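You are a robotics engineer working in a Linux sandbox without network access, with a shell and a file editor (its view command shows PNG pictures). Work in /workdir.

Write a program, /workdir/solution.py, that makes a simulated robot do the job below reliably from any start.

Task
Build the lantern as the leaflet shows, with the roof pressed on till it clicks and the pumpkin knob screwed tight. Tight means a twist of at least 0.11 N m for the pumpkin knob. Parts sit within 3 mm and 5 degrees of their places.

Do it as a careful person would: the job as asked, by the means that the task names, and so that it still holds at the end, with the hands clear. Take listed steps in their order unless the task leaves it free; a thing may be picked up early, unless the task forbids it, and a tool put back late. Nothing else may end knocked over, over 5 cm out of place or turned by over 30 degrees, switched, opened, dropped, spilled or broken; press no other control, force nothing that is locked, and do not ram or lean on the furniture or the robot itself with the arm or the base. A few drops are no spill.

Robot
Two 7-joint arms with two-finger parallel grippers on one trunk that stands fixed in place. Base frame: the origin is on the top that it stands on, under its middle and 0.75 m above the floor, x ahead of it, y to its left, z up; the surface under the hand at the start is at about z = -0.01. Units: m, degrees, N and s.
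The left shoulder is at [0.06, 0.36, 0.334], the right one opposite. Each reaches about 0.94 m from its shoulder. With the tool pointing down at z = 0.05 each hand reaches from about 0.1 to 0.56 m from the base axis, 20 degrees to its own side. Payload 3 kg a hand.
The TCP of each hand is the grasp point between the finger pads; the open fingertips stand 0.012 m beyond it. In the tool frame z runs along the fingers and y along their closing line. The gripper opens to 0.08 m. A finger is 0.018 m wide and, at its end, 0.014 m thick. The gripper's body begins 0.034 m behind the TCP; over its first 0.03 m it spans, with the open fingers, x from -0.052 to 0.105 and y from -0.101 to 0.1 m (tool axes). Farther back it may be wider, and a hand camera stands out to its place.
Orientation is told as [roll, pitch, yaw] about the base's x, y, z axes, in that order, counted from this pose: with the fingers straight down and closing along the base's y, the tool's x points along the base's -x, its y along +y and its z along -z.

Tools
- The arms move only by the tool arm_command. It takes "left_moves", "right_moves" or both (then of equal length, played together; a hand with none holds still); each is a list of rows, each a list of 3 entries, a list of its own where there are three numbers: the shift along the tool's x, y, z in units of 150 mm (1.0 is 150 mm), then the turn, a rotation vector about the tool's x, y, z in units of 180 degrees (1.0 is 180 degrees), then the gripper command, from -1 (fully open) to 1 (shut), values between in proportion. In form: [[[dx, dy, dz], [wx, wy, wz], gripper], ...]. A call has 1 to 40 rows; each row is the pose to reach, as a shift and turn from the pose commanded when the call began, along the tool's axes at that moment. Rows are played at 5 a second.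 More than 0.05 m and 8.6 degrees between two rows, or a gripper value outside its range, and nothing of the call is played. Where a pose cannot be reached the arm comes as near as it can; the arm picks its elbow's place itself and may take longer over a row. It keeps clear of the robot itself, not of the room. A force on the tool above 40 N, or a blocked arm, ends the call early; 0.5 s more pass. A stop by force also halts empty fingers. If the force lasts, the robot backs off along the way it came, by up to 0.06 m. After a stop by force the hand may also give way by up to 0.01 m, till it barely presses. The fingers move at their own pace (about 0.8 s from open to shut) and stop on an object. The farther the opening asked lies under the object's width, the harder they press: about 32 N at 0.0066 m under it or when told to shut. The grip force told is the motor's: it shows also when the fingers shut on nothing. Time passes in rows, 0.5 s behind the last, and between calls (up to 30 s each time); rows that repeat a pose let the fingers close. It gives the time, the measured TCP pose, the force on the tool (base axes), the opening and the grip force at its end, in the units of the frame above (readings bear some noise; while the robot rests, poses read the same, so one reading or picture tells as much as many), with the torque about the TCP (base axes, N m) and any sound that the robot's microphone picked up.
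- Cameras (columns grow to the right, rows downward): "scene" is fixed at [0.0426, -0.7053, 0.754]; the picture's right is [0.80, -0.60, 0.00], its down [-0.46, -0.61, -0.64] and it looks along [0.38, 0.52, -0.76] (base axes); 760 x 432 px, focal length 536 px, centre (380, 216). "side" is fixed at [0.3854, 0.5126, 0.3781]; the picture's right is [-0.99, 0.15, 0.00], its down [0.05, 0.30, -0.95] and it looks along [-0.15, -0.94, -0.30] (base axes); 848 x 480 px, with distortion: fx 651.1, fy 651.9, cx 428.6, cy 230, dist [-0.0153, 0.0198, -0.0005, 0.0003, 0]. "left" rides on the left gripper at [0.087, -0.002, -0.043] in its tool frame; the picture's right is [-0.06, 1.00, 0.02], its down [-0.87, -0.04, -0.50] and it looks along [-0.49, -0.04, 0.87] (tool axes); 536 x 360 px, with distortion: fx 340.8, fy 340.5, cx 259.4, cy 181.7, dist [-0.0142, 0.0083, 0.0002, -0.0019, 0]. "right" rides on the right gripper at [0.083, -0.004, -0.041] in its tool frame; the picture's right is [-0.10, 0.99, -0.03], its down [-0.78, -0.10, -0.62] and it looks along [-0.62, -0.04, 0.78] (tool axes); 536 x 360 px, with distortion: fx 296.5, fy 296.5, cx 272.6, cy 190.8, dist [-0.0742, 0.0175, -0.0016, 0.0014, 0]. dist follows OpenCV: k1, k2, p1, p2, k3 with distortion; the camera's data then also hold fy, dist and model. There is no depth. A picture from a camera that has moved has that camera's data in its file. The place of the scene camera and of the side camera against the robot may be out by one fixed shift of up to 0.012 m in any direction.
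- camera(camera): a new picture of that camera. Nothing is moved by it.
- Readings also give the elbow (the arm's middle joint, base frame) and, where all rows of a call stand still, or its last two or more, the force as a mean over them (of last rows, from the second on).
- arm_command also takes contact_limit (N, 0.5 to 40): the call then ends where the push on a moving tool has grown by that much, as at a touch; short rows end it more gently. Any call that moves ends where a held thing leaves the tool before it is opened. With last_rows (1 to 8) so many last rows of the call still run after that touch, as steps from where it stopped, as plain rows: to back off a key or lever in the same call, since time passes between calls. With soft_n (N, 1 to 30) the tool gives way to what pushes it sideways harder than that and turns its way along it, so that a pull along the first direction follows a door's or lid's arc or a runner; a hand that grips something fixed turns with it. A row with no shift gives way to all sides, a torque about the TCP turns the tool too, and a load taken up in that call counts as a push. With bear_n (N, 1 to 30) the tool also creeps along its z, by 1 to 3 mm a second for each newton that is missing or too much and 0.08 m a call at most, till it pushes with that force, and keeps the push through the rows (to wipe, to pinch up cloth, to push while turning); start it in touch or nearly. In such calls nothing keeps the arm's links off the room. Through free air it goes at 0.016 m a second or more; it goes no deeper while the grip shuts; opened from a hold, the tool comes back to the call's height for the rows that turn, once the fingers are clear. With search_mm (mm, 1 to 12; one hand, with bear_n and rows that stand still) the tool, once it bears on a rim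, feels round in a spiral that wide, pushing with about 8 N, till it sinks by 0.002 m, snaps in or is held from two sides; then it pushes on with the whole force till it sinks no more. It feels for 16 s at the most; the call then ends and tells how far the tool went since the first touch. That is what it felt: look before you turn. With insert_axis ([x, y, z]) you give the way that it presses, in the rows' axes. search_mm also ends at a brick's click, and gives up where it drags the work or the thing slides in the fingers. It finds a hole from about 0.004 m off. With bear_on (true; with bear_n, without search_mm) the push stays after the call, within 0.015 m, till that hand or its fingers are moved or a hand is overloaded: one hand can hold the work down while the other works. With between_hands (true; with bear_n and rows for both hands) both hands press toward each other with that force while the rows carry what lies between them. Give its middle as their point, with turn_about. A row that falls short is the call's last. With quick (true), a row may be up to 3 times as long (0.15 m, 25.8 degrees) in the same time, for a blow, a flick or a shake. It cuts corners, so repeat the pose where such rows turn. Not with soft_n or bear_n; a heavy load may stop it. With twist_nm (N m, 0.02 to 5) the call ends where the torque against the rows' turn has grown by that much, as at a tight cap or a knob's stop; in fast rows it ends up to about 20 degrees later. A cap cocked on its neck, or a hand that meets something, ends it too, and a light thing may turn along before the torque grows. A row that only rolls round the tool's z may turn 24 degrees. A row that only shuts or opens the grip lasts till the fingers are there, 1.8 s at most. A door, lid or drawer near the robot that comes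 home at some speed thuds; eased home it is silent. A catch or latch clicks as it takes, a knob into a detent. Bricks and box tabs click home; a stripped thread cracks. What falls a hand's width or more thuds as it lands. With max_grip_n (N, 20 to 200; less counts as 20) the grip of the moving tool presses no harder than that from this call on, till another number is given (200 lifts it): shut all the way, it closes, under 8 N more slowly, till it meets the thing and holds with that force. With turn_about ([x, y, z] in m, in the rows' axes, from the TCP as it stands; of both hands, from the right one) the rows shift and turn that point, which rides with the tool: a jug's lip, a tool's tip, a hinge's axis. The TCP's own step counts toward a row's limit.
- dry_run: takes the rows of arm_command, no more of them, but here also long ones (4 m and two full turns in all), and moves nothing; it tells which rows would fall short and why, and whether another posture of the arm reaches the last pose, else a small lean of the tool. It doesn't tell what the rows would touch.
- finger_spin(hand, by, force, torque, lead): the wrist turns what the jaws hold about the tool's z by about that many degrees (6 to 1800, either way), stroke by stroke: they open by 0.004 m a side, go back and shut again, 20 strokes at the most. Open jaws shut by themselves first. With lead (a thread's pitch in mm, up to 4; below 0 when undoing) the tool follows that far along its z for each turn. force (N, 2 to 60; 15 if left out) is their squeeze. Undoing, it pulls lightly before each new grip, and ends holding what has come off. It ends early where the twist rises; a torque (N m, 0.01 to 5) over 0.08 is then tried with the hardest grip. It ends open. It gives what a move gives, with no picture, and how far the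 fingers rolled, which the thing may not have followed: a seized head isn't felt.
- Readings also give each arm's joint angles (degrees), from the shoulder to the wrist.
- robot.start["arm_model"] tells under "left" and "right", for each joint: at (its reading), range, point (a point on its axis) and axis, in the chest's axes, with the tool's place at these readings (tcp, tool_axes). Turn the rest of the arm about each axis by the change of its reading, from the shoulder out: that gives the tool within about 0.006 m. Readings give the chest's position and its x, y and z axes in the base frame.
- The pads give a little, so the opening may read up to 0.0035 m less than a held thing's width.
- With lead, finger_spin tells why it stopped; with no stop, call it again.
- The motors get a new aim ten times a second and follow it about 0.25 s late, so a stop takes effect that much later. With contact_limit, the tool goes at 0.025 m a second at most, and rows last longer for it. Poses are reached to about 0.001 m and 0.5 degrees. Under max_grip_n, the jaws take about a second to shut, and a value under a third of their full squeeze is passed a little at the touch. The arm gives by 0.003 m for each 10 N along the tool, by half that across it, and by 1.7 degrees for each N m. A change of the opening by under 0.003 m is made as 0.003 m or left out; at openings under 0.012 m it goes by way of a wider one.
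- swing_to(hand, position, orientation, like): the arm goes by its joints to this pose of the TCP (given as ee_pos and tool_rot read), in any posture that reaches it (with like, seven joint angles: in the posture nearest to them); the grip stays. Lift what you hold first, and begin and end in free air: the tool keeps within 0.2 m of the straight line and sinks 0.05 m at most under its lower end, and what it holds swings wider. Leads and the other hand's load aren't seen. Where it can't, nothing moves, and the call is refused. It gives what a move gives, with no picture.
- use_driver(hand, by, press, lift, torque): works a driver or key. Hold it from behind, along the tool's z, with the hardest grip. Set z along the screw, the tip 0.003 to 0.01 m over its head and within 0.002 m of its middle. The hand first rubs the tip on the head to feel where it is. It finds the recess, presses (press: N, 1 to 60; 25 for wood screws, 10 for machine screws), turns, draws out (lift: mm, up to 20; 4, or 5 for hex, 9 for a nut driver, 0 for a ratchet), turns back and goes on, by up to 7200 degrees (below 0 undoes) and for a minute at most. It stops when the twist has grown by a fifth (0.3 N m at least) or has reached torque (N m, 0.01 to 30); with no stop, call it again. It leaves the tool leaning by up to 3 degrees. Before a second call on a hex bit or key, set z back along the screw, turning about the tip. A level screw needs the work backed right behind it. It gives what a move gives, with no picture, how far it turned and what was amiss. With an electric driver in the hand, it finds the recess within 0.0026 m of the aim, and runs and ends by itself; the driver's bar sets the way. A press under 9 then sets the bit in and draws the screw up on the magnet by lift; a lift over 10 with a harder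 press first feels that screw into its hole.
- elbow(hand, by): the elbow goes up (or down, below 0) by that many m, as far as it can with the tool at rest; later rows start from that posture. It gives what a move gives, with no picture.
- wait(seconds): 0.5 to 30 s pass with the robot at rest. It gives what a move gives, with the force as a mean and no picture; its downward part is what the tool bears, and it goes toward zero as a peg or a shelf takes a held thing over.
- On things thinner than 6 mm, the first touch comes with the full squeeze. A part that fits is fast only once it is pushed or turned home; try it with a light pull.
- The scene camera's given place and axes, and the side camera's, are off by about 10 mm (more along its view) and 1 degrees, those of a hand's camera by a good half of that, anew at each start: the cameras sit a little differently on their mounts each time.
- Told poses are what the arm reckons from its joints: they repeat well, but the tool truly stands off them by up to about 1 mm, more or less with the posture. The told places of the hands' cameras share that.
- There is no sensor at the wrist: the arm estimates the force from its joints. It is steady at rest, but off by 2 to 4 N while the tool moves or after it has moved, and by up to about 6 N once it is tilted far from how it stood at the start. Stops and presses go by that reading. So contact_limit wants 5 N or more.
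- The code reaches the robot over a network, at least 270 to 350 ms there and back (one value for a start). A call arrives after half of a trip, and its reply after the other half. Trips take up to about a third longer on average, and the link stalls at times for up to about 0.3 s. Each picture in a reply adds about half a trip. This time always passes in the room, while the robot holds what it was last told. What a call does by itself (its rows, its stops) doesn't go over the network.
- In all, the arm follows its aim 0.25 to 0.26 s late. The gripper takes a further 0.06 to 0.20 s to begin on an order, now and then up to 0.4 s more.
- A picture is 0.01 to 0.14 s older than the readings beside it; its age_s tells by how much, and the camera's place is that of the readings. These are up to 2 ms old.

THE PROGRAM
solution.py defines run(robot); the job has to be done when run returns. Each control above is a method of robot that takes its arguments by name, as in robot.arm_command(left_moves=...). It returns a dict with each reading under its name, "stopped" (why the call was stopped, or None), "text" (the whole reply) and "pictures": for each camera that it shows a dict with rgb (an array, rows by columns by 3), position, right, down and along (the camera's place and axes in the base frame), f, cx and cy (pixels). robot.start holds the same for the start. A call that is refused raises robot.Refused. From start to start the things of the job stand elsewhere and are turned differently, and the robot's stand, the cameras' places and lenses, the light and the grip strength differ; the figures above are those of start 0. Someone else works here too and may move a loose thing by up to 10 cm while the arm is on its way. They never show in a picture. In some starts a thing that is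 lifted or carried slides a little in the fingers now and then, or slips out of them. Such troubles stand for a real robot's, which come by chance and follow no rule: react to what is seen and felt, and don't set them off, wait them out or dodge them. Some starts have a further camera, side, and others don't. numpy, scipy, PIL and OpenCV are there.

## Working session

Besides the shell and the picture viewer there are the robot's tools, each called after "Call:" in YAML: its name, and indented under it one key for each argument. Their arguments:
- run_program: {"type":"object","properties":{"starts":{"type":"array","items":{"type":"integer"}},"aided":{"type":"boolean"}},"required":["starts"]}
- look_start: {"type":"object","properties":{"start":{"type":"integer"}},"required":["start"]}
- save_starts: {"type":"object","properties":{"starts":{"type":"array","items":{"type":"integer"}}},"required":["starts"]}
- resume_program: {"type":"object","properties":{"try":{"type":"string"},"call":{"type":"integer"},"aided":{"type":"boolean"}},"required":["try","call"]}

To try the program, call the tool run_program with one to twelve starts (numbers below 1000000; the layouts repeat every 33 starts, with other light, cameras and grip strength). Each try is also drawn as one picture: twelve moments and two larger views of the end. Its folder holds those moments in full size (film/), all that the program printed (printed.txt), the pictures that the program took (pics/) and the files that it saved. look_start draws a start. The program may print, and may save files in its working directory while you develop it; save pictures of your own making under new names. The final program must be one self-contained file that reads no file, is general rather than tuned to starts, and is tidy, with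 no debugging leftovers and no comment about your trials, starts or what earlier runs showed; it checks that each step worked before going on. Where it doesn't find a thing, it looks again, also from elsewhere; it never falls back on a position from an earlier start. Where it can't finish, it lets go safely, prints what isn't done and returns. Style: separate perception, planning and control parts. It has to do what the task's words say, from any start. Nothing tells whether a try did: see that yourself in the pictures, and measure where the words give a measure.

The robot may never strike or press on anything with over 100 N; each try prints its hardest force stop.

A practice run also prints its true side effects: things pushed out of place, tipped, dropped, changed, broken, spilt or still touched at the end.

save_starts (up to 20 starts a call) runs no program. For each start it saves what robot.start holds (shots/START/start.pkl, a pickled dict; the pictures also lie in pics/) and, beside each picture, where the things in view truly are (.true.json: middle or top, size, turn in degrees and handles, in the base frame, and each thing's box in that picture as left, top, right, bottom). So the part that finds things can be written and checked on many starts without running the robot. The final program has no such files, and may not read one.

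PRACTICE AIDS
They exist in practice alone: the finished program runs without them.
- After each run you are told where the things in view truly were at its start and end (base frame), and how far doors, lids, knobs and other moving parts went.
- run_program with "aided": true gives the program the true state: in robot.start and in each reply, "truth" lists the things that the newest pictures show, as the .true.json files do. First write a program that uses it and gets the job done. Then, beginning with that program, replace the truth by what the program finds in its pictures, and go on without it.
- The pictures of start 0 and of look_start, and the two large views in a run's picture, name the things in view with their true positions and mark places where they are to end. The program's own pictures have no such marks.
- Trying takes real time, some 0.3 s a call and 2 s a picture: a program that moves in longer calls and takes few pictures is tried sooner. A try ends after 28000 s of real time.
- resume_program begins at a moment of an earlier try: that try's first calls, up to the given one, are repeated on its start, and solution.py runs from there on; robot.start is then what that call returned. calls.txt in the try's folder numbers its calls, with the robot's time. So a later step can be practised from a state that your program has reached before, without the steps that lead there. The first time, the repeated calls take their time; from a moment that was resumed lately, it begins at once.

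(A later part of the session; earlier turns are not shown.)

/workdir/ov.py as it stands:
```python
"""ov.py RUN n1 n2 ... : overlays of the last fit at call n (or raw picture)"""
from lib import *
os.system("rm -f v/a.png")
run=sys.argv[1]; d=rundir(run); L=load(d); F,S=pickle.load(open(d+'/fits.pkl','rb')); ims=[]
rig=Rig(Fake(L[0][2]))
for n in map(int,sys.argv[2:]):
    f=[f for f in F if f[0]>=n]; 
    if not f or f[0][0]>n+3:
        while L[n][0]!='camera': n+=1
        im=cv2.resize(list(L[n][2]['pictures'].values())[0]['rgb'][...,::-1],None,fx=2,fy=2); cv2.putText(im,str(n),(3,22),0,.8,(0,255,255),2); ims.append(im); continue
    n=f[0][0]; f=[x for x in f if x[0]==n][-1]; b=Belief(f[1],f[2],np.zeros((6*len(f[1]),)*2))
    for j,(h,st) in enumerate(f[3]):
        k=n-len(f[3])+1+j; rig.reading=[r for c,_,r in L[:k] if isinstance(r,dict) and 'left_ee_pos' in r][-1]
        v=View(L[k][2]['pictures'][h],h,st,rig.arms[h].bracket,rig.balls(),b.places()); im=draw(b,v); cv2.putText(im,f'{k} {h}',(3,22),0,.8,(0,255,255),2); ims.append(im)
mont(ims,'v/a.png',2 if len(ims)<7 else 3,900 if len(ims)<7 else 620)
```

```bash
cd /workdir && sed -n '444,466p;590,612p;965,978p' runs/047_start243/printed.txt | grep -v "camera" | cut -c1-250 | sed 's/stopped (left hand): //' ; sed -n '1073,1158p' runs/047_start243/printed.txt | grep -v "camera\|swing_to" | cut -c1-220 | head -24
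```

```text
  update candle=36/53~15 yellow=30/36~6 purple=13/13~0 green=35/37~2 *orange=55/56~0 *frame=69/121~46
  update candle=37/53~14 yellow=30/36~6 purple=13/13~0 green=35/37~2 *orange=55/56~0 *frame=69/120~46
  misfit orange pane [[0.05, -0.21, 0.41], [0.05, -0.2, 0.79], [0.05, -0.2, 0.59], [0.05, -0.2, 0.6]]
  #387 arm_command left 731.3 [0.2123, -0.2548, 0.1493] [0.2, -48.5, 141.0] q [  60   60   15   56   12  107 -147]  F [2.1, 1.7, -2.1] 0.42 g 0.003 30.3 
  update candle=25/43~15 yellow=28/37~9 purple=9/13~4 green=38/38~0 *orange=46/49~3 *frame=73/122~39
  depth orange pane [[-0.1, -0.05, 3.14], [-0.07, -0.0, 3.92], [-0.08, -0.03, 3.53], [-0.08, -0.02, 3.53]]
  #390 arm_command left 736.0 [0.2122, -0.2552, 0.1236] [0.1, -48.0, 141.0] q [  60   62   15   56   11  104 -148]  F [1.2, 1.1, -1.1] 0.27 g 0.003 30.8 {'stopped': "stopped in row 9 (left hand): the force on the tool changed by as much as was asked;
  update green=32/32~0 *orange=14/14~0 *frame=52/55~3
  #393 arm_command left 739.6 [0.2121, -0.2553, 0.1233] [0.4, -48.4, 140.9] q [  60   62   16   56   11  105 -148]  F [1.9, 1.8, -3.3] 0.34 g 0.003 30.9 {'stopped': "stopped in row 3 (left hand): the force on the tool changed by as much as was asked;
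  update green=31/32~1 *orange=14/14~0 *frame=53/56~3
  #396 arm_command left 744.5 [0.2129, -0.2544, 0.1594] [0.4, -48.3, 140.9] q [  59   59   16   56   12  107 -146]  F [2.1, 0.4, -2.0] 0.14 g 0.003 31.2 
  update candle=44/58~12 yellow=34/36~2 purple=13/14~1 green=37/37~0 *orange=51/55~3 *frame=68/130~58
  update candle=43/58~13 yellow=34/36~2 purple=12/13~1 green=37/37~0 *orange=51/55~3 *frame=73/130~54
  misfit orange pane [[-1.52, 0.48, -1.0], [-1.59, 0.5, 2.47], [-1.56, 0.49, 0.73], [-1.56, 0.49, 0.73]]
  #399 arm_command left 749.3 [0.2127, -0.2556, 0.1602] [0.2, -50.6, 141.1] q [  59   62   17   51   12  111 -145]  F [1.4, 1.1, -3.0] 0.4 g 0.003 30.9 
  update candle=43/56~11 yellow=33/36~3 purple=13/13~0 green=36/36~0 *orange=47/55~7 *frame=64/122~51
  update candle=42/55~11 yellow=34/36~2 purple=13/13~0 green=36/36~0 *orange=46/55~8 *frame=68/122~46
  misfit orange pane [[0.04, 0.24, -4.68], [0.11, 0.34, -3.35], [0.07, 0.29, -4.02], [0.07, 0.29, -4.01]]
  misfit orange pane [[-0.1, -0.27, 0.05], [-0.04, -0.19, 0.16], [-0.06, -0.23, 0.1], [-0.07, -0.23, 0.1]]
  #504 arm_command left 925.1 [0.2167, -0.2582, 0.146] [0.0, -28.4, 141.1] q [  63   43   11   82    8   80 -149]  F [2.1, 0.8, -2.0] 0.18 g 0.003 31.2 
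  update holder=0/0~0+62/63~0 roof=0/0~0+32/32~0 candle=39/55~15+18/25~7 yellow=33/34~0+11/20~8 purple=20/20~0+15/17~2 green=39/45~2+36/39~2 *frame=117/185~60+127/167~37 *orange=59/60~0+50/52~1
  depth orange pane [[0.16, -0.48, 3.48], [0.2, -0.43, 3.53], [0.18, -0.46, 3.51], [0.18, -0.46, 3.5]]
  #508 arm_command left 931.0 [0.2168, -0.2582, 0.105] [-0.1, -28.8, 141.1] q [  63   47   11   81    7   77 -150]  F [1.8, 0.8, -0.4] 0.32 g 0.003 30.5 {'left hand out of reach, approached as far as the arm can': "row 12 (row 12: the arm would meet 
  update holder=0/0~0+55/56~0 roof=0/0~0+31/31~0 candle=0/2~2+18/25~7 yellow=35/35~0+2/12~4 purple=10/10~0+15/17~2 green=74/74~0+36/39~2 *frame=93/129~29+113/156~42 *orange=7/7~0+16/19~2
  #512 arm_command left 934.7 [0.2168, -0.2582, 0.105] [-0.1, -28.8, 141.1] q [  63   47   11   81    7   77 -150]  F [1.5, 0.8, -0.3] 0.32 g 0.003 31.3 {'left hand out of reach, approached as far as the arm can': "row 1 (row 1: the arm would meet th
  update holder=0/0~0+55/56~0 roof=0/0~0+32/32~0 candle=0/2~2+19/25~6 yellow=35/35~0+3/12~4 purple=9/10~1+15/17~2 green=75/75~0+37/39~1 *frame=90/129~30+112/155~42 *orange=7/7~0+16/19~2
  #516 arm_command left 941.1 [0.217, -0.2589, 0.1556] [-0.1, -28.8, 141.1] q [  62   43   12   81    7   82 -148]  F [1.3, 1.3, -1.2] 0.04 g 0.003 30.5 
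  update holder=0/0~0+61/63~1 roof=0/0~0+32/33~0 candle=43/58~14+18/25~7 yellow=38/42~3+10/19~9 purple=23/23~0+15/17~2 green=29/46~5+33/39~5 *frame=114/181~61+129/171~39 *orange=61/65~0+53/57~1
  misfit orange pane [[-0.0, -0.09, 0.58], [0.06, -0.01, 0.05], [0.03, -0.06, 0.31], [0.03, -0.05, 0.31]]
  #520 arm_command left 946.6 [0.2165, -0.2589, 0.1564] [-0.2, -28.2, 141.3] q [  63   42   11   81    8   81 -149]  F [2.7, 1.7, -3.0] 0.22 g 0.003 31.3 
  update holder=0/0~0+61/63~1 roof=1/1~0+32/33~0 candle=41/57~16+18/25~7 yellow=40/42~2+9/19~10 purple=22/23~1+15/17~2 green=30/45~5+35/39~3 *frame=112/184~66+129/172~38 *orange=59/65~2+53/57~1
  update holder=18/18~0+71/74~1 roof=30/30~0+28/28~0 knob=0/0~0+14/21~7 candle=25/55~30+12/17~3 yellow=46/66~20+6/8~2 purple=25/25~0+12/14~2 green=24/30~2+29/30~1 *frame=181/216~29+77/121~38 *orange=36/36~0+45/53~4
  misfit orange pane [[-0.13, 0.14, -0.06], [-0.26, -0.03, -0.13], [-0.2, 0.06, -0.1], [-0.19, 0.05, -0.09]]
  #822 arm_command left 1383.8 [0.2188, -0.2607, 0.1424] [0.2, 28.7, -39.0] q [65 44  9 80  9 81 30]  F [1.5, 0.7, -1.1] 0.17 g 0.003 30.9 
  update holder=10/10~0+71/74~1 roof=23/23~0+28/28~0 knob=0/0~0+16/21~5 candle=34/57~23+12/15~2 yellow=52/68~16+4/8~4 purple=24/24~0+12/14~2 green=23/31~1+29/30~1 *frame=181/219~34+83/123~34 *orange=36/36~0+43/47~4
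  depth orange pane [[-0.15, 0.22, 3.99], [-0.29, 0.05, 3.8], [-0.22, 0.14, 3.89], [-0.22, 0.13, 3.9]]
  #826 arm_command left 1391.3 [0.2183, -0.2605, 0.0688] [0.2, 28.7, -39.1] q [65 51  9 80  8 75 29]  F [3.5, 3.2, -3.3] 0.49 g 0.003 30.7 
  #827 arm_command left 1392.7 [0.2183, -0.2605, 0.0689] [0.2, 28.7, -39.0] q [65 51  9 80  8 75 29]  F [3.7, 3.4, -3.3] 0.5 g 0.0159 0.0 
  #828 arm_command left 1395.0 [0.2355, -0.2741, 0.1231] [0.2, 28.7, -39.0] q [64 50  9 73  8 82 30]  F [0.8, 1.6, -1.9] -0.03 g 0.0159 0.1 
  update holder=27/28~0+71/74~1 roof=1/1~0+16/16~0 knob=0/0~0+15/21~6 candle=26/64~33+14/18~4 yellow=39/71~32+0/1~0 green=24/29~0+28/30~2 frame=157/226~65+76/127~50 *orange=78/87~9+23/26~2
  seated orange pane [[0.1, 0.14, -0.18], [0.16, 0.21, -0.41], [0.13, 0.17, -0.29], [0.13, 0.17, -0.29]]
STEP knob at 911 cpu 154
  #914 dry_run left {}
  update holder=91/93~2+43/44~1 yellow=0/0~0+18/18~0 frame=54/57~3+72/96~24 *roof=238/274~34+83/93~9 *knob=11/11~0+3/13~0
  update holder=89/93~4+43/44~1 yellow=0/0~0+18/18~0 frame=55/57~2+72/96~24 *roof=238/274~34+84/94~9 *knob=12/12~0+3/13~0
  update holder=90/93~3+43/44~1 yellow=0/0~0+18/18~0 frame=54/57~3+73/96~23 *roof=238/274~34+83/93~9 *knob=12/12~0+3/13~0
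  update holder=77/80~2+43/44~1 yellow=0/0~0+18/18~0 frame=54/57~3+72/96~24 *roof=217/246~29+83/93~9 *knob=0/54~0+3/20~0
  update holder=83/85~2+43/44~1 yellow=0/0~0+18/18~0 frame=54/57~3+73/96~23 *roof=226/261~33+83/93~9 *knob=0/46~0+0/19~0
  misfit knob [[1.24, 0.92, -28.91], [1.24, 0.92, -28.87], [1.24, 0.92, -28.87], [1.24, 0.92, -28.91]]
  #919 arm_command left 1544.0 [0.2372, -0.2124, 0.1631] [0.4, 0.0, -113.9] q [ 74  21  -1 117   0  42 -41]  F [0.8, 0.1, -2.3] 0.03 g 0.0299 31.1 
  update holder=44/46~1+43/44~1 yellow=0/0~0+18/18~0 frame=66/73~7+74/96~22 *roof=263/297~32+82/93~10 *knob=11/11~0+2/14~1
  update holder=44/46~1+42/44~2 yellow=0/0~0+18/18~0 frame=65/73~8+72/96~24 *roof=264/297~32+82/93~10 *knob=11/11~0+2/13~0
  update holder=44/46~1+43/44~1 yellow=0/0~0+18/18~0 frame=65/73~8+72/96~24 *roof=262/298~34+82/93~10 *knob=11/11~0+2/14~1
  update holder=39/41~1+43/44~1 yellow=0/0~0+18/18~0 frame=65/73~8+73/96~23 *roof=247/271~24+79/90~10 *knob=0/31~0+0/19~0
  update holder=40/42~1+43/44~1 yellow=0/0~0+18/18~0 frame=65/73~8+74/96~22 *roof=250/273~23+79/90~10 *knob=1/15~0+0/12~0
  misfit knob [[-0.02, -0.22, -4.62], [-0.02, -0.22, -4.66], [-0.02, -0.22, -4.58], [-0.02, -0.22, -4.7]]
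  #923 arm_command left 1550.2 [0.2368, -0.2125, 0.1584] [0.0, 0.0, -114.2] q [ 73  22   0 116   0  42 -42]  F [1.3, 0.5, -1.3] 0.21 g 0.0299 31.2 
  update holder=38/38~0+42/44~2 yellow=0/0~0+18/18~0 frame=69/77~8+72/96~24 *roof=265/292~24+81/92~10 *knob=9/11~2+1/14~2
  update holder=38/38~0+42/44~2 yellow=0/0~0+18/18~0 frame=70/77~7+72/96~24 *roof=265/293~25+80/91~10 *knob=11/11~0+2/17~2
  update holder=38/38~0+42/44~2 yellow=0/0~0+18/18~0 frame=70/77~7+73/96~23 *roof=265/293~25+80/92~11 *knob=11/12~1+1/14~2
  update holder=38/38~0+43/44~1 yellow=0/0~0+18/18~0 frame=70/77~7+71/96~25 *roof=252/274~22+78/88~9 *knob=0/29~0+0/13~0
  update holder=38/38~0+43/44~1 yellow=0/0~0+18/18~0 frame=70/77~7+72/96~24 *roof=252/274~22+76/87~10 *knob=0/13~0+0/8~0
Setback: the knob was not where it had been
STEP knob at 926 cpu 158
  #927 arm_command left 1555.4 [0.2373, -0.2124, 0.1985] [0.0, 0.0, -114.2] q [ 73  18   0 116   0  47 -41]  F [-0.4, 0.5, -1.2] 0.05 g 0.0299 31.1 
```

```bash
cd /workdir && grep "#508 " runs/047_start243/printed.txt | cut -c150-600; python3 ov.py 047_start243 392 510 511 918 922 >/dev/null 2>&1 || python3 ov.py 47_243 392 510 511 918 922; sed -n 1,116p src/15_robot.py | grep -n "guard\|keep_out\|GUARD" 
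```

```text
0.5 {'left hand out of reach, approached as far as the arm can': "row 12 (row 12: the arm would meet the robot's body; short by 0.006 m and 0.0 degrees)"}
91:        self.keep_out = self.KEEP_OUT * (1, -self.outward, 1, 1, 1) + np.pad(self.shoulder, (0, 2))
103:    def guard(opening):
```

View /workdir/v/a.png

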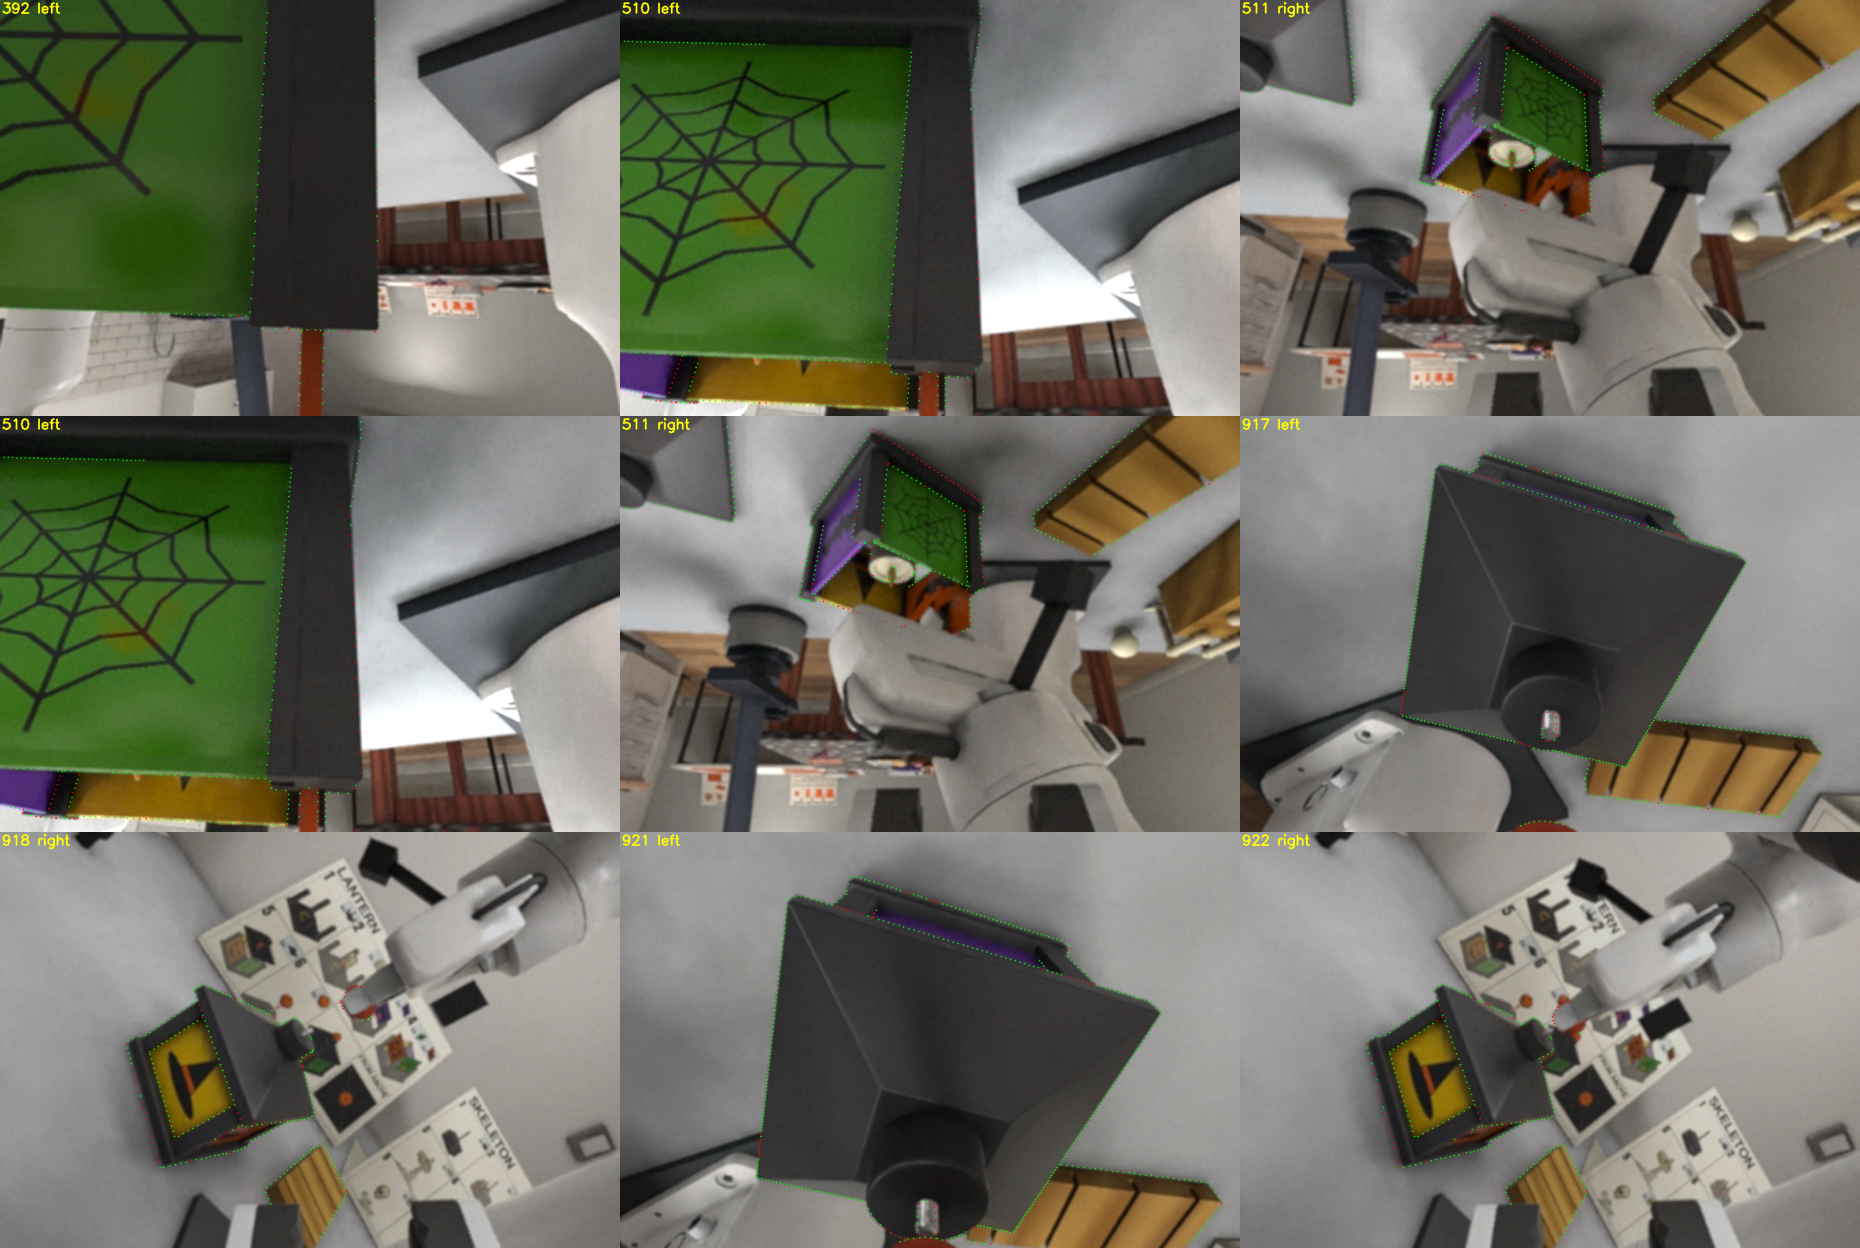

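Call:
run_program:
  starts: [255,256,257,258,259,260,261,262,263,269,276,280]
  aided: true

```text
start 255: the program ran to its end; ended at 1884 s after 981 calls; force stops 0; side effects: none; picture: runs/048_start255/film.png
truly, at the start (base frame, m): lantern frame middle [0.262, -0.311, 0.04], turned -94.0 degrees; battery candle middle [0.165, -0.488, 0.03], turned 2.0 degrees; orange pane middle [0.346, -0.501, 0.038], turned -81.0 degrees; green pane middle [0.294, -0.509, 0.039], turned -81.0 degrees; purple pane middle [0.248, -0.516, 0.039], turned -81.0 degrees; yellow pane middle [0.384, -0.494, 0.039], turned -81.0 degrees; lantern roof middle [0.188, -0.143, 0.025], turned 95.0 degrees; pumpkin knob middle [0.241, -0.626, 0.009], turned 169.0 degrees; lantern leaflet middle [0.574, -0.347, 0.127], turned -89.0 degrees; pane holder middle [0.319, -0.505, 0.003], turned -81.0 degrees; spider leaflet middle [0.633, 0.223, 0.127], turned -94.0 degrees; thumb knob middle [0.442, 0.004, 0.014], turned 115.0 degrees; sweet dish middle [0.461, 0.108, 0.009], turned 65.0 degrees; green spider leg middle [0.357, 0.031, 0.027], turned -94.0 degrees; skeleton arm middle [0.206, -0.693, 0.09], turned -94.0 degrees; skeleton leaflet middle [0.413, -0.833, 0.127], turned -111.0 degrees
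truly, at the end (base frame, m): lantern frame middle [0.28, -0.289, 0.04], turned -109.0 degrees; battery candle middle [0.28, -0.289, 0.044], turned 26.0 degrees; orange pane middle [0.234, -0.274, 0.047], turned -109.0 degrees; green pane middle [0.264, -0.334, 0.047], turned -19.0 degrees; purple pane middle [0.326, -0.304, 0.047], turned 71.0 degrees; yellow pane middle [0.295, -0.243, 0.047], turned 161.0 degrees; lantern roof middle [0.28, -0.289, 0.11], turned -19.0 degrees; pumpkin knob middle [0.28, -0.289, 0.147], turned 121.0 degrees; lantern leaflet middle [0.574, -0.347, 0.127], turned -89.0 degrees; pane holder middle [0.281, -0.512, 0.003], turned -79.0 degrees

start 256: the program ran to its end; ended at 834 s after 466 calls; force stops 0; side effects: lantern knob is still touched; picture: runs/048_start256/film.png
truly, at the start (base frame, m): lantern frame middle [0.339, -0.249, 0.043], turned 168.0 degrees; battery candle middle [0.229, -0.331, 0.033], turned -124.0 degrees; orange pane middle [0.355, -0.514, 0.042], turned -5.0 degrees; green pane middle [0.368, -0.376, 0.042], turned 175.0 degrees; purple pane middle [0.364, -0.422, 0.042], turned 175.0 degrees; yellow pane middle [0.359, -0.472, 0.042], turned -5.0 degrees; lantern roof middle [0.349, -0.099, 0.028], turned -97.0 degrees; pumpkin knob middle [0.11, -0.25, 0.012], turned 106.0 degrees; thumb knob middle [0.47, 0.027, 0.017], turned 34.0 degrees; green spider leg middle [0.378, 0.091, 0.03], turned -97.0 degrees; sweet dish middle [0.485, 0.122, 0.012], turned 83.0 degrees; green spider leg middle [0.337, 0.096, 0.03], turned -97.0 degrees; pane holder middle [0.361, -0.447, 0.006], turned 175.0 degrees; lantern leaflet middle [0.587, -0.277, 0.13], turned -91.0 degrees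; green leg holder middle [0.319, 0.126, 0.01], turned -97.0 degrees; skeleton arm middle [0.2, -0.627, 0.093], turned -97.0 degrees
truly, at the end (base frame, m): lantern frame middle [0.339, -0.248, 0.043], turned 168.0 degrees; battery candle middle [0.339, -0.249, 0.047], turned -47.0 degrees; orange pane middle [0.328, -0.295, 0.05], turned -12.0 degrees; green pane middle [0.386, -0.258, 0.05], turned -102.0 degrees; purple pane middle [0.349, -0.201, 0.05], turned 168.0 degrees; yellow pane middle [0.292, -0.238, 0.05], turned 78.0 degrees; lantern roof middle [0.339, -0.248, 0.113], turned -102.0 degrees; pumpkin knob middle [0.061, -0.129, 0.075], turned 33.0 degrees; green spider leg middle [0.337, 0.096, 0.03], turned -97.0 degrees; green leg holder middle [0.319, 0.126, 0.01], turned -97.0 degrees; green spider leg middle [0.378, 0.091, 0.03], turned -97.0 degrees; thumb knob middle [0.47, 0.027, 0.017], turned 34.0 degrees; pane holder middle [0.361, -0.448, 0.006], turned 174.0 degrees; skull middle [-0.025, -0.562, 0.02], turned -147.0 degrees

start 257: the program ran to its end; ended at 1122 s after 711 calls; force stops 0; side effects: none; picture: runs/048_start257/film.png
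truly, at the start (base frame, m): lantern frame middle [0.148, -0.166, 0.039], turned 32.0 degrees; battery candle middle [0.311, -0.008, 0.028], turned 142.0 degrees; orange pane middle [0.204, 0.089, 0.037], turned -94.0 degrees; green pane middle [0.246, 0.086, 0.037], turned -94.0 degrees; purple pane middle [0.108, 0.097, 0.037], turned -94.0 degrees; yellow pane middle [0.154, 0.093, 0.037], turned -94.0 degrees; lantern roof middle [0.254, -0.343, 0.024], turned -176.0 degrees; pumpkin knob middle [0.337, -0.16, 0.007], turned -135.0 degrees; lantern leaflet middle [0.51, -0.087, 0.125], turned -84.0 degrees; skeleton leaflet middle [0.469, -0.593, 0.125], turned -131.0 degrees; skeleton arm middle [0.253, -0.469, 0.088], turned -83.0 degrees; skeleton arm middle [0.21, -0.474, 0.088], turned -83.0 degrees; limb holder middle [0.21, -0.478, 0.028], turned -83.0 degrees
truly, at the end (base frame, m): lantern frame middle [0.148, -0.166, 0.039], turned 22.0 degrees; battery candle middle [0.147, -0.166, 0.042], turned -58.0 degrees; orange pane middle [0.103, -0.185, 0.045], turned 113.0 degrees; green pane middle [0.166, -0.21, 0.045], turned -158.0 degrees; purple pane middle [0.192, -0.147, 0.045], turned -67.0 degrees; yellow pane middle [0.129, -0.122, 0.045], turned 22.0 degrees; lantern roof middle [0.148, -0.166, 0.109], turned 22.0 degrees; pumpkin knob middle [0.148, -0.166, 0.146], turned 127.0 degrees; pane holder middle [0.179, 0.091, 0.002], turned -94.0 degrees; skeleton leg middle [0.131, -0.464, 0.037], turned -83.0 degrees; skeleton arm middle [0.21, -0.474, 0.088], turned -83.0 degrees; skeleton arm middle [0.253, -0.469, 0.088], turned -83.0 degrees; limb holder middle [0.21, -0.478, 0.028], turned -83.0 degrees; skeleton leg middle [0.136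, -0.511, 0.037], turned -83.0 degrees; skull middle [0.004, -0.519, 0.016], turned -120.0 degrees; lantern leaflet middle [0.51, -0.087, 0.125], turned -84.0 degrees

start 258: the program ran to its end; ended at 1189 s after 751 calls; force stops 0; side effects: none; picture: runs/048_start258/film.png
truly, at the start (base frame, m): lantern frame middle [0.291, -0.127, 0.038], turned -98.0 degrees; battery candle middle [0.174, -0.101, 0.027], turned 24.0 degrees; orange pane middle [0.271, -0.321, 0.036], turned 98.0 degrees; green pane middle [0.367, -0.308, 0.036], turned 98.0 degrees; purple pane middle [0.317, -0.315, 0.036], turned -82.0 degrees; yellow pane middle [0.408, -0.303, 0.036], turned -82.0 degrees; lantern roof middle [0.243, 0.055, 0.023], turned 87.0 degrees; pumpkin knob middle [0.156, -0.254, 0.006], turned 15.0 degrees; lantern leaflet middle [0.562, -0.181, 0.124], turned -88.0 degrees; skeleton leaflet middle [0.397, -0.63, 0.124], turned -115.0 degrees; skeleton arm middle [0.22, -0.493, 0.087], turned -90.0 degrees; skeleton arm middle [0.176, -0.493, 0.087], turned -90.0 degrees; limb holder middle [0.175, -0.497, 0.027], turned -90.0 degrees; pane holder middle [0.342, -0.312, 0.001], turned -82.0 degrees; thumb knob middle [0.387, 0.143, 0.011], turned 44.0 degrees; skeleton leg middle [0.099, -0.473, 0.036], turned -90.0 degrees
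truly, at the end (base frame, m): lantern frame middle [0.291, -0.127, 0.038], turned -103.0 degrees; battery candle middle [0.291, -0.127, 0.041], turned 117.0 degrees; orange pane middle [0.281, -0.174, 0.044], turned -13.0 degrees; green pane middle [0.337, -0.137, 0.044], turned 77.0 degrees; purple pane middle [0.301, -0.08, 0.044], turned -13.0 degrees; yellow pane middle [0.244, -0.117, 0.044], turned -103.0 degrees; lantern roof middle [0.291, -0.127, 0.108], turned 77.0 degrees; pumpkin knob middle [0.291, -0.127, 0.145], turned 169.0 degrees; pane holder middle [0.339, -0.312, 0.001], turned -82.0 degrees; lantern leaflet middle [0.562, -0.181, 0.124], turned -88.0 degrees; skeleton arm middle [0.22, -0.493, 0.087], turned -90.0 degrees; skeleton arm middle [0.176, -0.493, 0.087], turned -90.0 degrees; thumb knob middle [0.387, 0.143, 0.011], turned 44.0 degrees; skeleton leaflet middle [0.397, -0.63, 0.124], turned -115.0 degrees; limb holder middle [0.175, -0.497, 0.027], turned -90.0 degrees; skeleton leg middle [0.099, -0.473, 0.036], turned -90.0 degrees

start 259: the program ran to its end; ended at 1226 s after 769 calls; force stops 0; side effects: none; picture: runs/048_start259/film.png
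truly, at the start (base frame, m): lantern frame middle [0.356, -0.251, 0.041], turned -173.0 degrees; battery candle middle [0.202, -0.297, 0.031], turned 94.0 degrees; orange pane middle [0.351, -0.092, 0.04], turned -82.0 degrees; green pane middle [0.256, -0.105, 0.04], turned -82.0 degrees; purple pane middle [0.392, -0.086, 0.04], turned -82.0 degrees; yellow pane middle [0.301, -0.099, 0.04], turned -82.0 degrees; lantern roof middle [0.351, -0.474, 0.026], turned 119.0 degrees; pumpkin knob middle [0.172, -0.418, 0.01], turned -67.0 degrees; skeleton arm middle [0.318, -0.63, 0.091], turned -84.0 degrees; skeleton arm middle [0.274, -0.635, 0.091], turned -84.0 degrees; limb holder middle [0.274, -0.639, 0.03], turned -84.0 degrees; lantern leaflet middle [0.606, -0.144, 0.128], turned -77.0 degrees; skeleton leaflet middle [0.537, -0.748, 0.128], turned -101.0 degrees; skeleton leg middle [0.195, -0.624, 0.04], turned -84.0 degrees; skeleton leg middle [0.201, -0.671, 0.04], turned -84.0 degrees; stone tomb middle [0.279, -0.825, 0.084], turned -56.0 degrees
truly, at the end (base frame, m): lantern frame middle [0.356, -0.25, 0.041], turned 176.0 degrees; battery candle middle [0.355, -0.25, 0.045], turned 24.0 degrees; orange pane middle [0.308, -0.248, 0.048], turned -94.0 degrees; green pane middle [0.353, -0.299, 0.048], turned 176.0 degrees; purple pane middle [0.404, -0.254, 0.048], turned -94.0 degrees; yellow pane middle [0.359, -0.202, 0.048], turned 176.0 degrees; lantern roof middle [0.356, -0.25, 0.111], turned 176.0 degrees; pumpkin knob middle [0.356, -0.25, 0.148], turned 82.0 degrees; pane holder middle [0.326, -0.095, 0.004], turned -82.0 degrees; lantern leaflet middle [0.606, -0.144, 0.128], turned -77.0 degrees; skeleton arm middle [0.318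, -0.63, 0.091], turned -84.0 degrees; thumb knob middle [0.378, 0.028, 0.015], turned 85.0 degrees; skeleton arm middle [0.274, -0.635, 0.091], turned -84.0 degrees; limb holder middle [0.274, -0.639, 0.03], turned -84.0 degrees; green spider leg middle [0.333, 0.109, 0.028], turned -84.0 degrees; green spider leg middle [0.292, 0.105, 0.028], turned -84.0 degrees

start 260: the program ran to its end; ended at 1354 s after 721 calls; force stops 0; side effects: none; picture: runs/048_start260/film.png
truly, at the start (base frame, m): lantern frame middle [0.149, -0.185, 0.042], turned -130.0 degrees; battery candle middle [0.294, -0.425, 0.032], turned -87.0 degrees; orange pane middle [0.331, -0.031, 0.041], turned 101.0 degrees; green pane middle [0.286, -0.04, 0.041], turned -79.0 degrees; purple pane middle [0.421, -0.013, 0.041], turned -79.0 degrees; yellow pane middle [0.38, -0.021, 0.041], turned 101.0 degrees; lantern roof middle [0.356, -0.332, 0.027], turned -95.0 degrees; pumpkin knob middle [0.2, -0.361, 0.011], turned 41.0 degrees; skeleton arm middle [0.215, -0.551, 0.092], turned -94.0 degrees; skeleton leaflet middle [0.39, -0.708, 0.129], turned -87.0 degrees; skeleton arm middle [0.171, -0.548, 0.092], turned -94.0 degrees; lantern leaflet middle [0.551, -0.25, 0.129], turned -94.0 degrees; limb holder middle [0.17, -0.552, 0.031], turned -94.0 degrees; skeleton leg middle [0.095, -0.522, 0.041], turned -94.0 degrees; skeleton leg middle [0.092, -0.57, 0.041], turned -94.0 degrees; stone tomb middle [0.143, -0.707, 0.086], turned -57.0 degrees
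truly, at the end (base frame, m): lantern frame middle [0.147, -0.12, 0.042], turned -130.0 degrees; battery candle middle [0.147, -0.121, 0.046], turned -127.0 degrees; orange pane middle [0.115, -0.157, 0.049], turned -40.0 degrees; green pane middle [0.183, -0.151, 0.049], turned -130.0 degrees; purple pane middle [0.177, -0.084, 0.049], turned -40.0 degrees; yellow pane middle [0.11, -0.09, 0.049], turned 50.0 degrees; lantern roof middle [0.147, -0.12, 0.113], turned -130.0 degrees; pumpkin knob middle [0.147, -0.12, 0.149], turned -90.0 degrees; skeleton arm middle [0.215, -0.551, 0.092], turned -94.0 degrees; lantern leaflet middle [0.551, -0.25, 0.129], turned -94.0 degrees; pane holder middle [0.356, -0.026, 0.005], turned -79.0 degrees; skeleton arm middle [0.171, -0.548, 0.092], turned -94.0 degrees; limb holder middle [0.17, -0.552, 0.031], turned -94.0 degrees; skeleton leg middle [0.095, -0.522, 0.041], turned -94.0 degrees; green spider leg middle [0.237, 0.183, 0.029], turned -94.0 degrees; green spider leg middle [0.279, 0.18, 0.029], turned -94.0 degrees

start 261: the program ran to its end; ended at 1138 s after 691 calls; force stops 0; side effects: none; picture: runs/048_start261/film.png
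truly, at the start (base frame, m): lantern frame middle [0.259, -0.095, 0.045], turned 81.0 degrees; battery candle middle [0.179, -0.332, 0.034], turned 119.0 degrees; orange pane middle [0.302, 0.088, 0.043], turned 98.0 degrees; green pane middle [0.165, 0.068, 0.043], turned -82.0 degrees; purple pane middle [0.26, 0.082, 0.043], turned 98.0 degrees; yellow pane middle [0.211, 0.075, 0.043], turned -82.0 degrees; lantern roof middle [0.364, -0.255, 0.03], turned 73.0 degrees; pumpkin knob middle [0.408, -0.403, 0.013], turned -52.0 degrees; thumb knob middle [0.365, 0.165, 0.018], turned 56.0 degrees; lantern leaflet middle [0.543, -0.099, 0.131], turned -82.0 degrees; sweet dish middle [0.407, 0.299, 0.013], turned 96.0 degrees; spider leaflet middle [0.546, 0.485, 0.131], turned -84.0 degrees; pane holder middle [0.236, 0.078, 0.008], turned -82.0 degrees; skeleton leaflet middle [0.513, -0.669, 0.131], turned -78.0 degrees; green leg holder middle [0.245, 0.267, 0.011], turned -84.0 degrees
truly, at the end (base frame, m): lantern frame middle [0.258, -0.095, 0.045], turned 76.0 degrees; battery candle middle [0.258, -0.095, 0.048], turned 74.0 degrees; orange pane middle [0.247, -0.142, 0.051], turned -14.0 degrees; green pane middle [0.305, -0.106, 0.051], turned -104.0 degrees; purple pane middle [0.269, -0.048, 0.051], turned 166.0 degrees; yellow pane middle [0.212, -0.084, 0.051], turned -104.0 degrees; lantern roof middle [0.258, -0.095, 0.115], turned 76.0 degrees; pumpkin knob middle [0.258, -0.095, 0.152], turned 80.0 degrees; pane holder middle [0.234, 0.078, 0.008], turned -82.0 degrees; lantern leaflet middle [0.543, -0.099, 0.131], turned -82.0 degrees; thumb knob middle [0.365, 0.165, 0.018], turned 56.0 degrees; green spider leg middle [0.311,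 0.245, 0.031], turned -84.0 degrees; green spider leg middle [0.269, 0.241, 0.031], turned -84.0 degrees; green spider leg middle [0.185, 0.231, 0.031], turned -84.0 degrees; sweet dish middle [0.407, 0.299, 0.013], turned 96.0 degrees; green leg holder middle [0.245, 0.267, 0.011], turned -84.0 degrees

start 262: the program ran to its end; ended at 1235 s after 785 calls; force stops 0; side effects: none; picture: runs/048_start262/film.png
truly, at the start (base frame, m): lantern frame middle [0.308, -0.168, 0.042], turned -2.0 degrees; battery candle middle [0.128, -0.203, 0.032], turned -88.0 degrees; orange pane middle [0.384, -0.464, 0.041], turned 10.0 degrees; green pane middle [0.368, -0.374, 0.041], turned -170.0 degrees; purple pane middle [0.36, -0.328, 0.041], turned -170.0 degrees; yellow pane middle [0.377, -0.423, 0.041], turned 10.0 degrees; lantern roof middle [0.305, 0.009, 0.027], turned -164.0 degrees; pumpkin knob middle [0.258, -0.408, 0.011], turned -136.0 degrees; lantern leaflet middle [0.583, -0.126, 0.129], turned -78.0 degrees; skeleton arm middle [0.285, -0.561, 0.092], turned -84.0 degrees; pane holder middle [0.372, -0.398, 0.005], turned -170.0 degrees; limb holder middle [0.241, -0.57, 0.031], turned -84.0 degrees; thumb knob middle [0.432, 0.129, 0.016], turned 84.0 degrees; skeleton leg middle [0.168, -0.601, 0.041], turned -84.0 degrees; skeleton leaflet middle [0.488, -0.716, 0.129], turned -75.0 degrees; stone tomb middle [0.246, -0.727, 0.086], turned -80.0 degrees
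truly, at the end (base frame, m): lantern frame middle [0.309, -0.167, 0.042], turned -12.0 degrees; battery candle middle [0.309, -0.168, 0.046], turned -55.0 degrees; orange pane middle [0.261, -0.158, 0.049], turned -102.0 degrees; green pane middle [0.299, -0.215, 0.049], turned 168.0 degrees; purple pane middle [0.356, -0.177, 0.049], turned -102.0 degrees; yellow pane middle [0.318, -0.12, 0.049], turned -12.0 degrees; lantern roof middle [0.309, -0.167, 0.113], turned 168.0 degrees; pumpkin knob middle [0.309, -0.167, 0.149], turned 56.0 degrees; lantern leaflet middle [0.583, -0.126, 0.129], turned -78.0 degrees; pane holder middle [0.373, -0.399, 0.005], turned -170.0 degrees; green spider leg middle [0.185, 0.166, 0.029], turned -84.0 degrees; green spider leg middle [0.227, 0.17, 0.029], turned -84.0 degrees; thumb knob middle [0.432, 0.129, 0.016], turned 84.0 degrees; green spider leg middle [0.269, 0.174, 0.029], turned -84.0 degrees; green spider leg middle [0.31, 0.178, 0.029], turned -84.0 degrees; green leg holder middle [0.245, 0.2, 0.009], turned -84.0 degrees

start 263: the program ran to its end; ended at 1169 s after 719 calls; force stops 0; side effects: none; picture: runs/048_start263/film.png
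truly, at the start (base frame, m): lantern frame middle [0.328, -0.21, 0.045], turned 27.0 degrees; battery candle middle [0.217, -0.4, 0.034], turned -51.0 degrees; orange pane middle [0.224, -0.093, 0.043], turned 107.0 degrees; green pane middle [0.356, -0.052, 0.043], turned -73.0 degrees; purple pane middle [0.316, -0.065, 0.043], turned 107.0 degrees; yellow pane middle [0.268, -0.08, 0.043], turned -73.0 degrees; lantern roof middle [0.36, -0.419, 0.03], turned 105.0 degrees; pumpkin knob middle [0.189, -0.244, 0.013], turned -22.0 degrees; lantern leaflet middle [0.575, -0.153, 0.131], turned -93.0 degrees; skeleton leaflet middle [0.413, -0.735, 0.131], turned -128.0 degrees; thumb knob middle [0.418, 0.018, 0.018], turned 95.0 degrees; skeleton arm middle [0.22, -0.594, 0.094], turned -92.0 degrees; skeleton arm middle [0.176, -0.592, 0.094], turned -92.0 degrees; pane holder middle [0.292, -0.072, 0.008], turned -73.0 degrees; limb holder middle [0.176, -0.596, 0.034], turned -92.0 degrees; green spider leg middle [0.343, 0.136, 0.031], turned -92.0 degrees
truly, at the end (base frame, m): lantern frame middle [0.328, -0.21, 0.045], turned 15.0 degrees; battery candle middle [0.327, -0.209, 0.048], turned -136.0 degrees; orange pane middle [0.281, -0.223, 0.051], turned 105.0 degrees; green pane middle [0.341, -0.256, 0.051], turned -165.0 degrees; purple pane middle [0.374, -0.196, 0.051], turned 105.0 degrees; yellow pane middle [0.315, -0.163, 0.051], turned -165.0 degrees; lantern roof middle [0.328, -0.21, 0.115], turned -165.0 degrees; pumpkin knob middle [0.328, -0.21, 0.152], turned -156.0 degrees; pane holder middle [0.292, -0.072, 0.008], turned -73.0 degrees; lantern leaflet middle [0.575, -0.153, 0.131], turned -93.0 degrees; thumb knob middle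 [0.418, 0.018, 0.018], turned 95.0 degrees; green spider leg middle [0.217, 0.141, 0.031], turned -92.0 degrees; green spider leg middle [0.259, 0.139, 0.031], turned -92.0 degrees; green spider leg middle [0.343, 0.136, 0.031], turned -92.0 degrees; green spider leg middle [0.301, 0.138, 0.031], turned -92.0 degrees; skeleton arm middle [0.22, -0.594, 0.094], turned -92.0 degrees

start 269: the program ran to its end; ended at 1325 s after 805 calls; force stops 0; side effects: none; picture: runs/048_start269/film.png
truly, at the start (base frame, m): lantern frame middle [0.258, -0.186, 0.04], turned -121.0 degrees; battery candle middle [0.11, -0.17, 0.03], turned -59.0 degrees; orange pane middle [0.304, -0.359, 0.039], turned -98.0 degrees; green pane middle [0.213, -0.346, 0.039], turned 82.0 degrees; purple pane middle [0.254, -0.352, 0.039], turned -98.0 degrees; yellow pane middle [0.349, -0.366, 0.039], turned 82.0 degrees; lantern roof middle [0.172, 0.011, 0.025], turned -7.0 degrees; pumpkin knob middle [0.067, -0.241, 0.009], turned 132.0 degrees; skeleton arm middle [0.216, -0.521, 0.09], turned -90.0 degrees; skeleton leaflet middle [0.373, -0.714, 0.127], turned -94.0 degrees; lantern leaflet middle [0.521, -0.176, 0.127], turned -97.0 degrees; skeleton arm middle [0.172, -0.521, 0.09], turned -90.0 degrees; limb holder middle [0.172, -0.525, 0.029], turned -90.0 degrees; thumb knob middle [0.402, 0.1, 0.014], turned 57.0 degrees; skeleton leg middle [0.095, -0.55, 0.039], turned -90.0 degrees; pane holder middle [0.279, -0.356, 0.003], turned 82.0 degrees
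truly, at the end (base frame, m): lantern frame middle [0.305, -0.139, 0.04], turned -131.0 degrees; orange pane middle [0.273, -0.176, 0.047], turned 139.0 degrees; green pane middle [0.341, -0.171, 0.047], turned -131.0 degrees; purple pane middle [0.336, -0.103, 0.047], turned 139.0 degrees; yellow pane middle [0.268, -0.108, 0.047], turned 49.0 degrees; lantern roof middle [0.305, -0.139, 0.11], turned 49.0 degrees; pumpkin knob middle [0.305, -0.139, 0.147], turned 165.0 degrees; lantern leaflet middle [0.521, -0.176, 0.127], turned -97.0 degrees; pane holder middle [0.279, -0.356, 0.003], turned 81.0 degrees; thumb knob middle [0.402, 0.1, 0.014], turned 57.0 degrees; green spider leg middle [0.18, 0.213, 0.027], turned -90.0 degrees; skeleton leg middle [0.095, -0.502, 0.039], turned -90.0 degrees; skeleton arm middle [0.172, -0.521, 0.09], turned -90.0 degrees; skeleton arm middle [0.216, -0.521, 0.09], turned -90.0 degrees; limb holder middle [0.172, -0.525, 0.029], turned -90.0 degrees; skeleton leg middle [0.095, -0.55, 0.039], turned -90.0 degrees

start 276: the program ran to its end; ended at 1287 s after 784 calls; force stops 0; side effects: none; picture: runs/048_start276/film.png
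truly, at the start (base frame, m): lantern frame middle [0.236, -0.244, 0.046], turned 139.0 degrees; battery candle middle [0.406, -0.17, 0.035], turned 59.0 degrees; orange pane middle [0.342, -0.459, 0.044], turned 59.0 degrees; green pane middle [0.224, -0.388, 0.044], turned -121.0 degrees; purple pane middle [0.307, -0.437, 0.044], turned 59.0 degrees; yellow pane middle [0.263, -0.411, 0.044], turned -121.0 degrees; lantern roof middle [0.308, -0.027, 0.031], turned -113.0 degrees; pumpkin knob middle [0.362, -0.272, 0.014], turned -106.0 degrees; skeleton arm middle [0.207, -0.585, 0.095], turned -96.0 degrees; skeleton leaflet middle [0.383, -0.74, 0.132], turned -114.0 degrees; skeleton arm middle [0.163, -0.58, 0.095], turned -96.0 degrees; thumb knob middle [0.416, 0.071, 0.019], turned 126.0 degrees; pane holder middle [0.285, -0.424, 0.009], turned -121.0 degrees; limb holder middle [0.162, -0.584, 0.035], turned -96.0 degrees; green spider leg middle [0.375, 0.136, 0.032], turned -96.0 degrees; green spider leg middle [0.333, 0.14, 0.032], turned -96.0 degrees
truly, at the end (base frame, m): lantern frame middle [0.238, -0.211, 0.046], turned 137.0 degrees; battery candle middle [0.238, -0.212, 0.049], turned -44.0 degrees; orange pane middle [0.206, -0.247, 0.052], turned -43.0 degrees; green pane middle [0.274, -0.244, 0.052], turned 47.0 degrees; purple pane middle [0.271, -0.176, 0.052], turned 137.0 degrees; yellow pane middle [0.203, -0.18, 0.052], turned -133.0 degrees; lantern roof middle [0.238, -0.211, 0.116], turned -43.0 degrees; pumpkin knob middle [0.238, -0.211, 0.153], turned -29.0 degrees; pane holder middle [0.285, -0.424, 0.009], turned -121.0 degrees; lantern leaflet middle [0.571, -0.306, 0.132], turned -101.0 degrees; thumb knob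 middle [0.416, 0.071, 0.019], turned 126.0 degrees; skeleton arm middle [0.207, -0.585, 0.095], turned -96.0 degrees; skeleton arm middle [0.163, -0.58, 0.095], turned -96.0 degrees; green spider leg middle [0.291, 0.144, 0.032], turned -96.0 degrees; green spider leg middle [0.249, 0.148, 0.032], turned -96.0 degrees; green spider leg middle [0.333, 0.14, 0.032], turned -96.0 degrees

start 280: the program ran to its end; ended at 2772 s after 1333 calls; force stops 1, the hardest at 40 N; side effects: none; picture: runs/048_start280/film.png
truly, at the start (base frame, m): lantern frame middle [0.248, -0.222, 0.042], turned -66.0 degrees; battery candle middle [0.07, -0.231, 0.032], turned -66.0 degrees; orange pane middle [0.151, 0.012, 0.041], turned 83.0 degrees; green pane middle [0.197, 0.007, 0.041], turned -97.0 degrees; purple pane middle [0.288, -0.005, 0.041], turned -97.0 degrees; yellow pane middle [0.247, 0.0, 0.041], turned 83.0 degrees; lantern roof middle [0.307, -0.422, 0.027], turned -9.0 degrees; pumpkin knob middle [0.139, -0.474, 0.011], turned 54.0 degrees; skeleton arm middle [0.192, -0.564, 0.092], turned -96.0 degrees; skeleton arm middle [0.148, -0.56, 0.092], turned -96.0 degrees; skeleton leaflet middle [0.319, -0.76, 0.129], turned -104.0 degrees; lantern leaflet middle [0.524, -0.28, 0.129], turned -96.0 degrees; limb holder middle [0.147, -0.564, 0.031], turned -96.0 degrees; thumb knob middle [0.463, 0.047, 0.016], turned 72.0 degrees; skeleton leg middle [0.073, -0.532, 0.041], turned -96.0 degrees; skeleton leg middle [0.068, -0.579, 0.041], turned -96.0 degrees
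truly, at the end (base frame, m): lantern frame middle [0.248, -0.222, 0.042], turned -66.0 degrees; battery candle middle [0.247, -0.222, 0.046], turned -177.0 degrees; orange pane middle [0.204, -0.242, 0.049], turned -66.0 degrees; green pane middle [0.267, -0.266, 0.049], turned -156.0 degrees; purple pane middle [0.292, -0.203, 0.049], turned -66.0 degrees; yellow pane middle [0.228, -0.179, 0.049], turned 24.0 degrees; lantern roof middle [0.248, -0.222, 0.112], turned 24.0 degrees; pumpkin knob middle [0.36, -0.13, 0.012], turned -36.0 degrees; pane holder middle [0.261, -0.002, 0.005], turned -97.0 degrees; lantern leaflet middle [0.524, -0.28, 0.129], turned -96.0 degrees; thumb knob middle [0.463, 0.047, 0.016], turned 72.0 degrees; green spider leg middle [0.365, 0.155, 0.029], turned -96.0 degrees; green spider leg middle [0.323, 0.16, 0.029], turned -96.0 degrees; green spider leg middle [0.281, 0.164, 0.029], turned -96.0 degrees; green spider leg middle [0.239, 0.169, 0.029], turned -96.0 degrees; green leg holder middle [0.305, 0.19, 0.009], turned -96.0 degrees
```

```bash
cd /workdir; cat > sb <<'EOF'
#!/bin/bash
for d in runs/0$1_*; do echo "== ${d#runs/}: $(grep -h "^Setback\|^CRASH\|^The \|^Not fit" $d/printed.txt | sed 's/^Setback: //' | cut -c1-70 | uniq -c | head -14 | sed 's/^ *//' | tr '\n' '|')"; done
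EOF
chmod +x sb; ./sb 48
```

```text
== 048_start255: 3 the holder was not where it had been|2 the frame was not where it had been|1 The lantern is built.|
== 048_start256: 1 a swing fell short: stopped (right hand): the held thing left the tool|1 the knob slipped out of the fingers|2 neither hand has room to get the knob to its seat|51 the left hand cannot bring the knob to its seat|1 Not fitted: knob|
== 048_start257: 1 the candle was not where it had been|1 The lantern is built.|
== 048_start258: 1 the green pane slipped out of the fingers|1 The lantern is built.|
== 048_start259: 1 the candle met something on the way to its seat|1 the roof slipped out of the fingers|1 the roof was not where it had been|1 The lantern is built.|
== 048_start260: 1 The lantern is built.|
== 048_start261: 1 The lantern is built.|
== 048_start262: 1 the frame was not where it had been|1 The lantern is built.|
== 048_start263: 1 the candle was not where it had been|1 The lantern is built.|
== 048_start269: 1 the candle was not where it had been|1 The lantern is built.|
== 048_start276: 1 the candle was not where it had been|1 The lantern is built.|
== 048_start280: 2 the left arm cannot go on from this posture|7 neither hand has room to get the knob to its seat|1 the knob has shifted|2 neither hand has room to get the knob to its seat|1 the right hand did not get hold of the knob|8 neither hand has room to get the knob to its seat|1 Not fitted: knob|
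```

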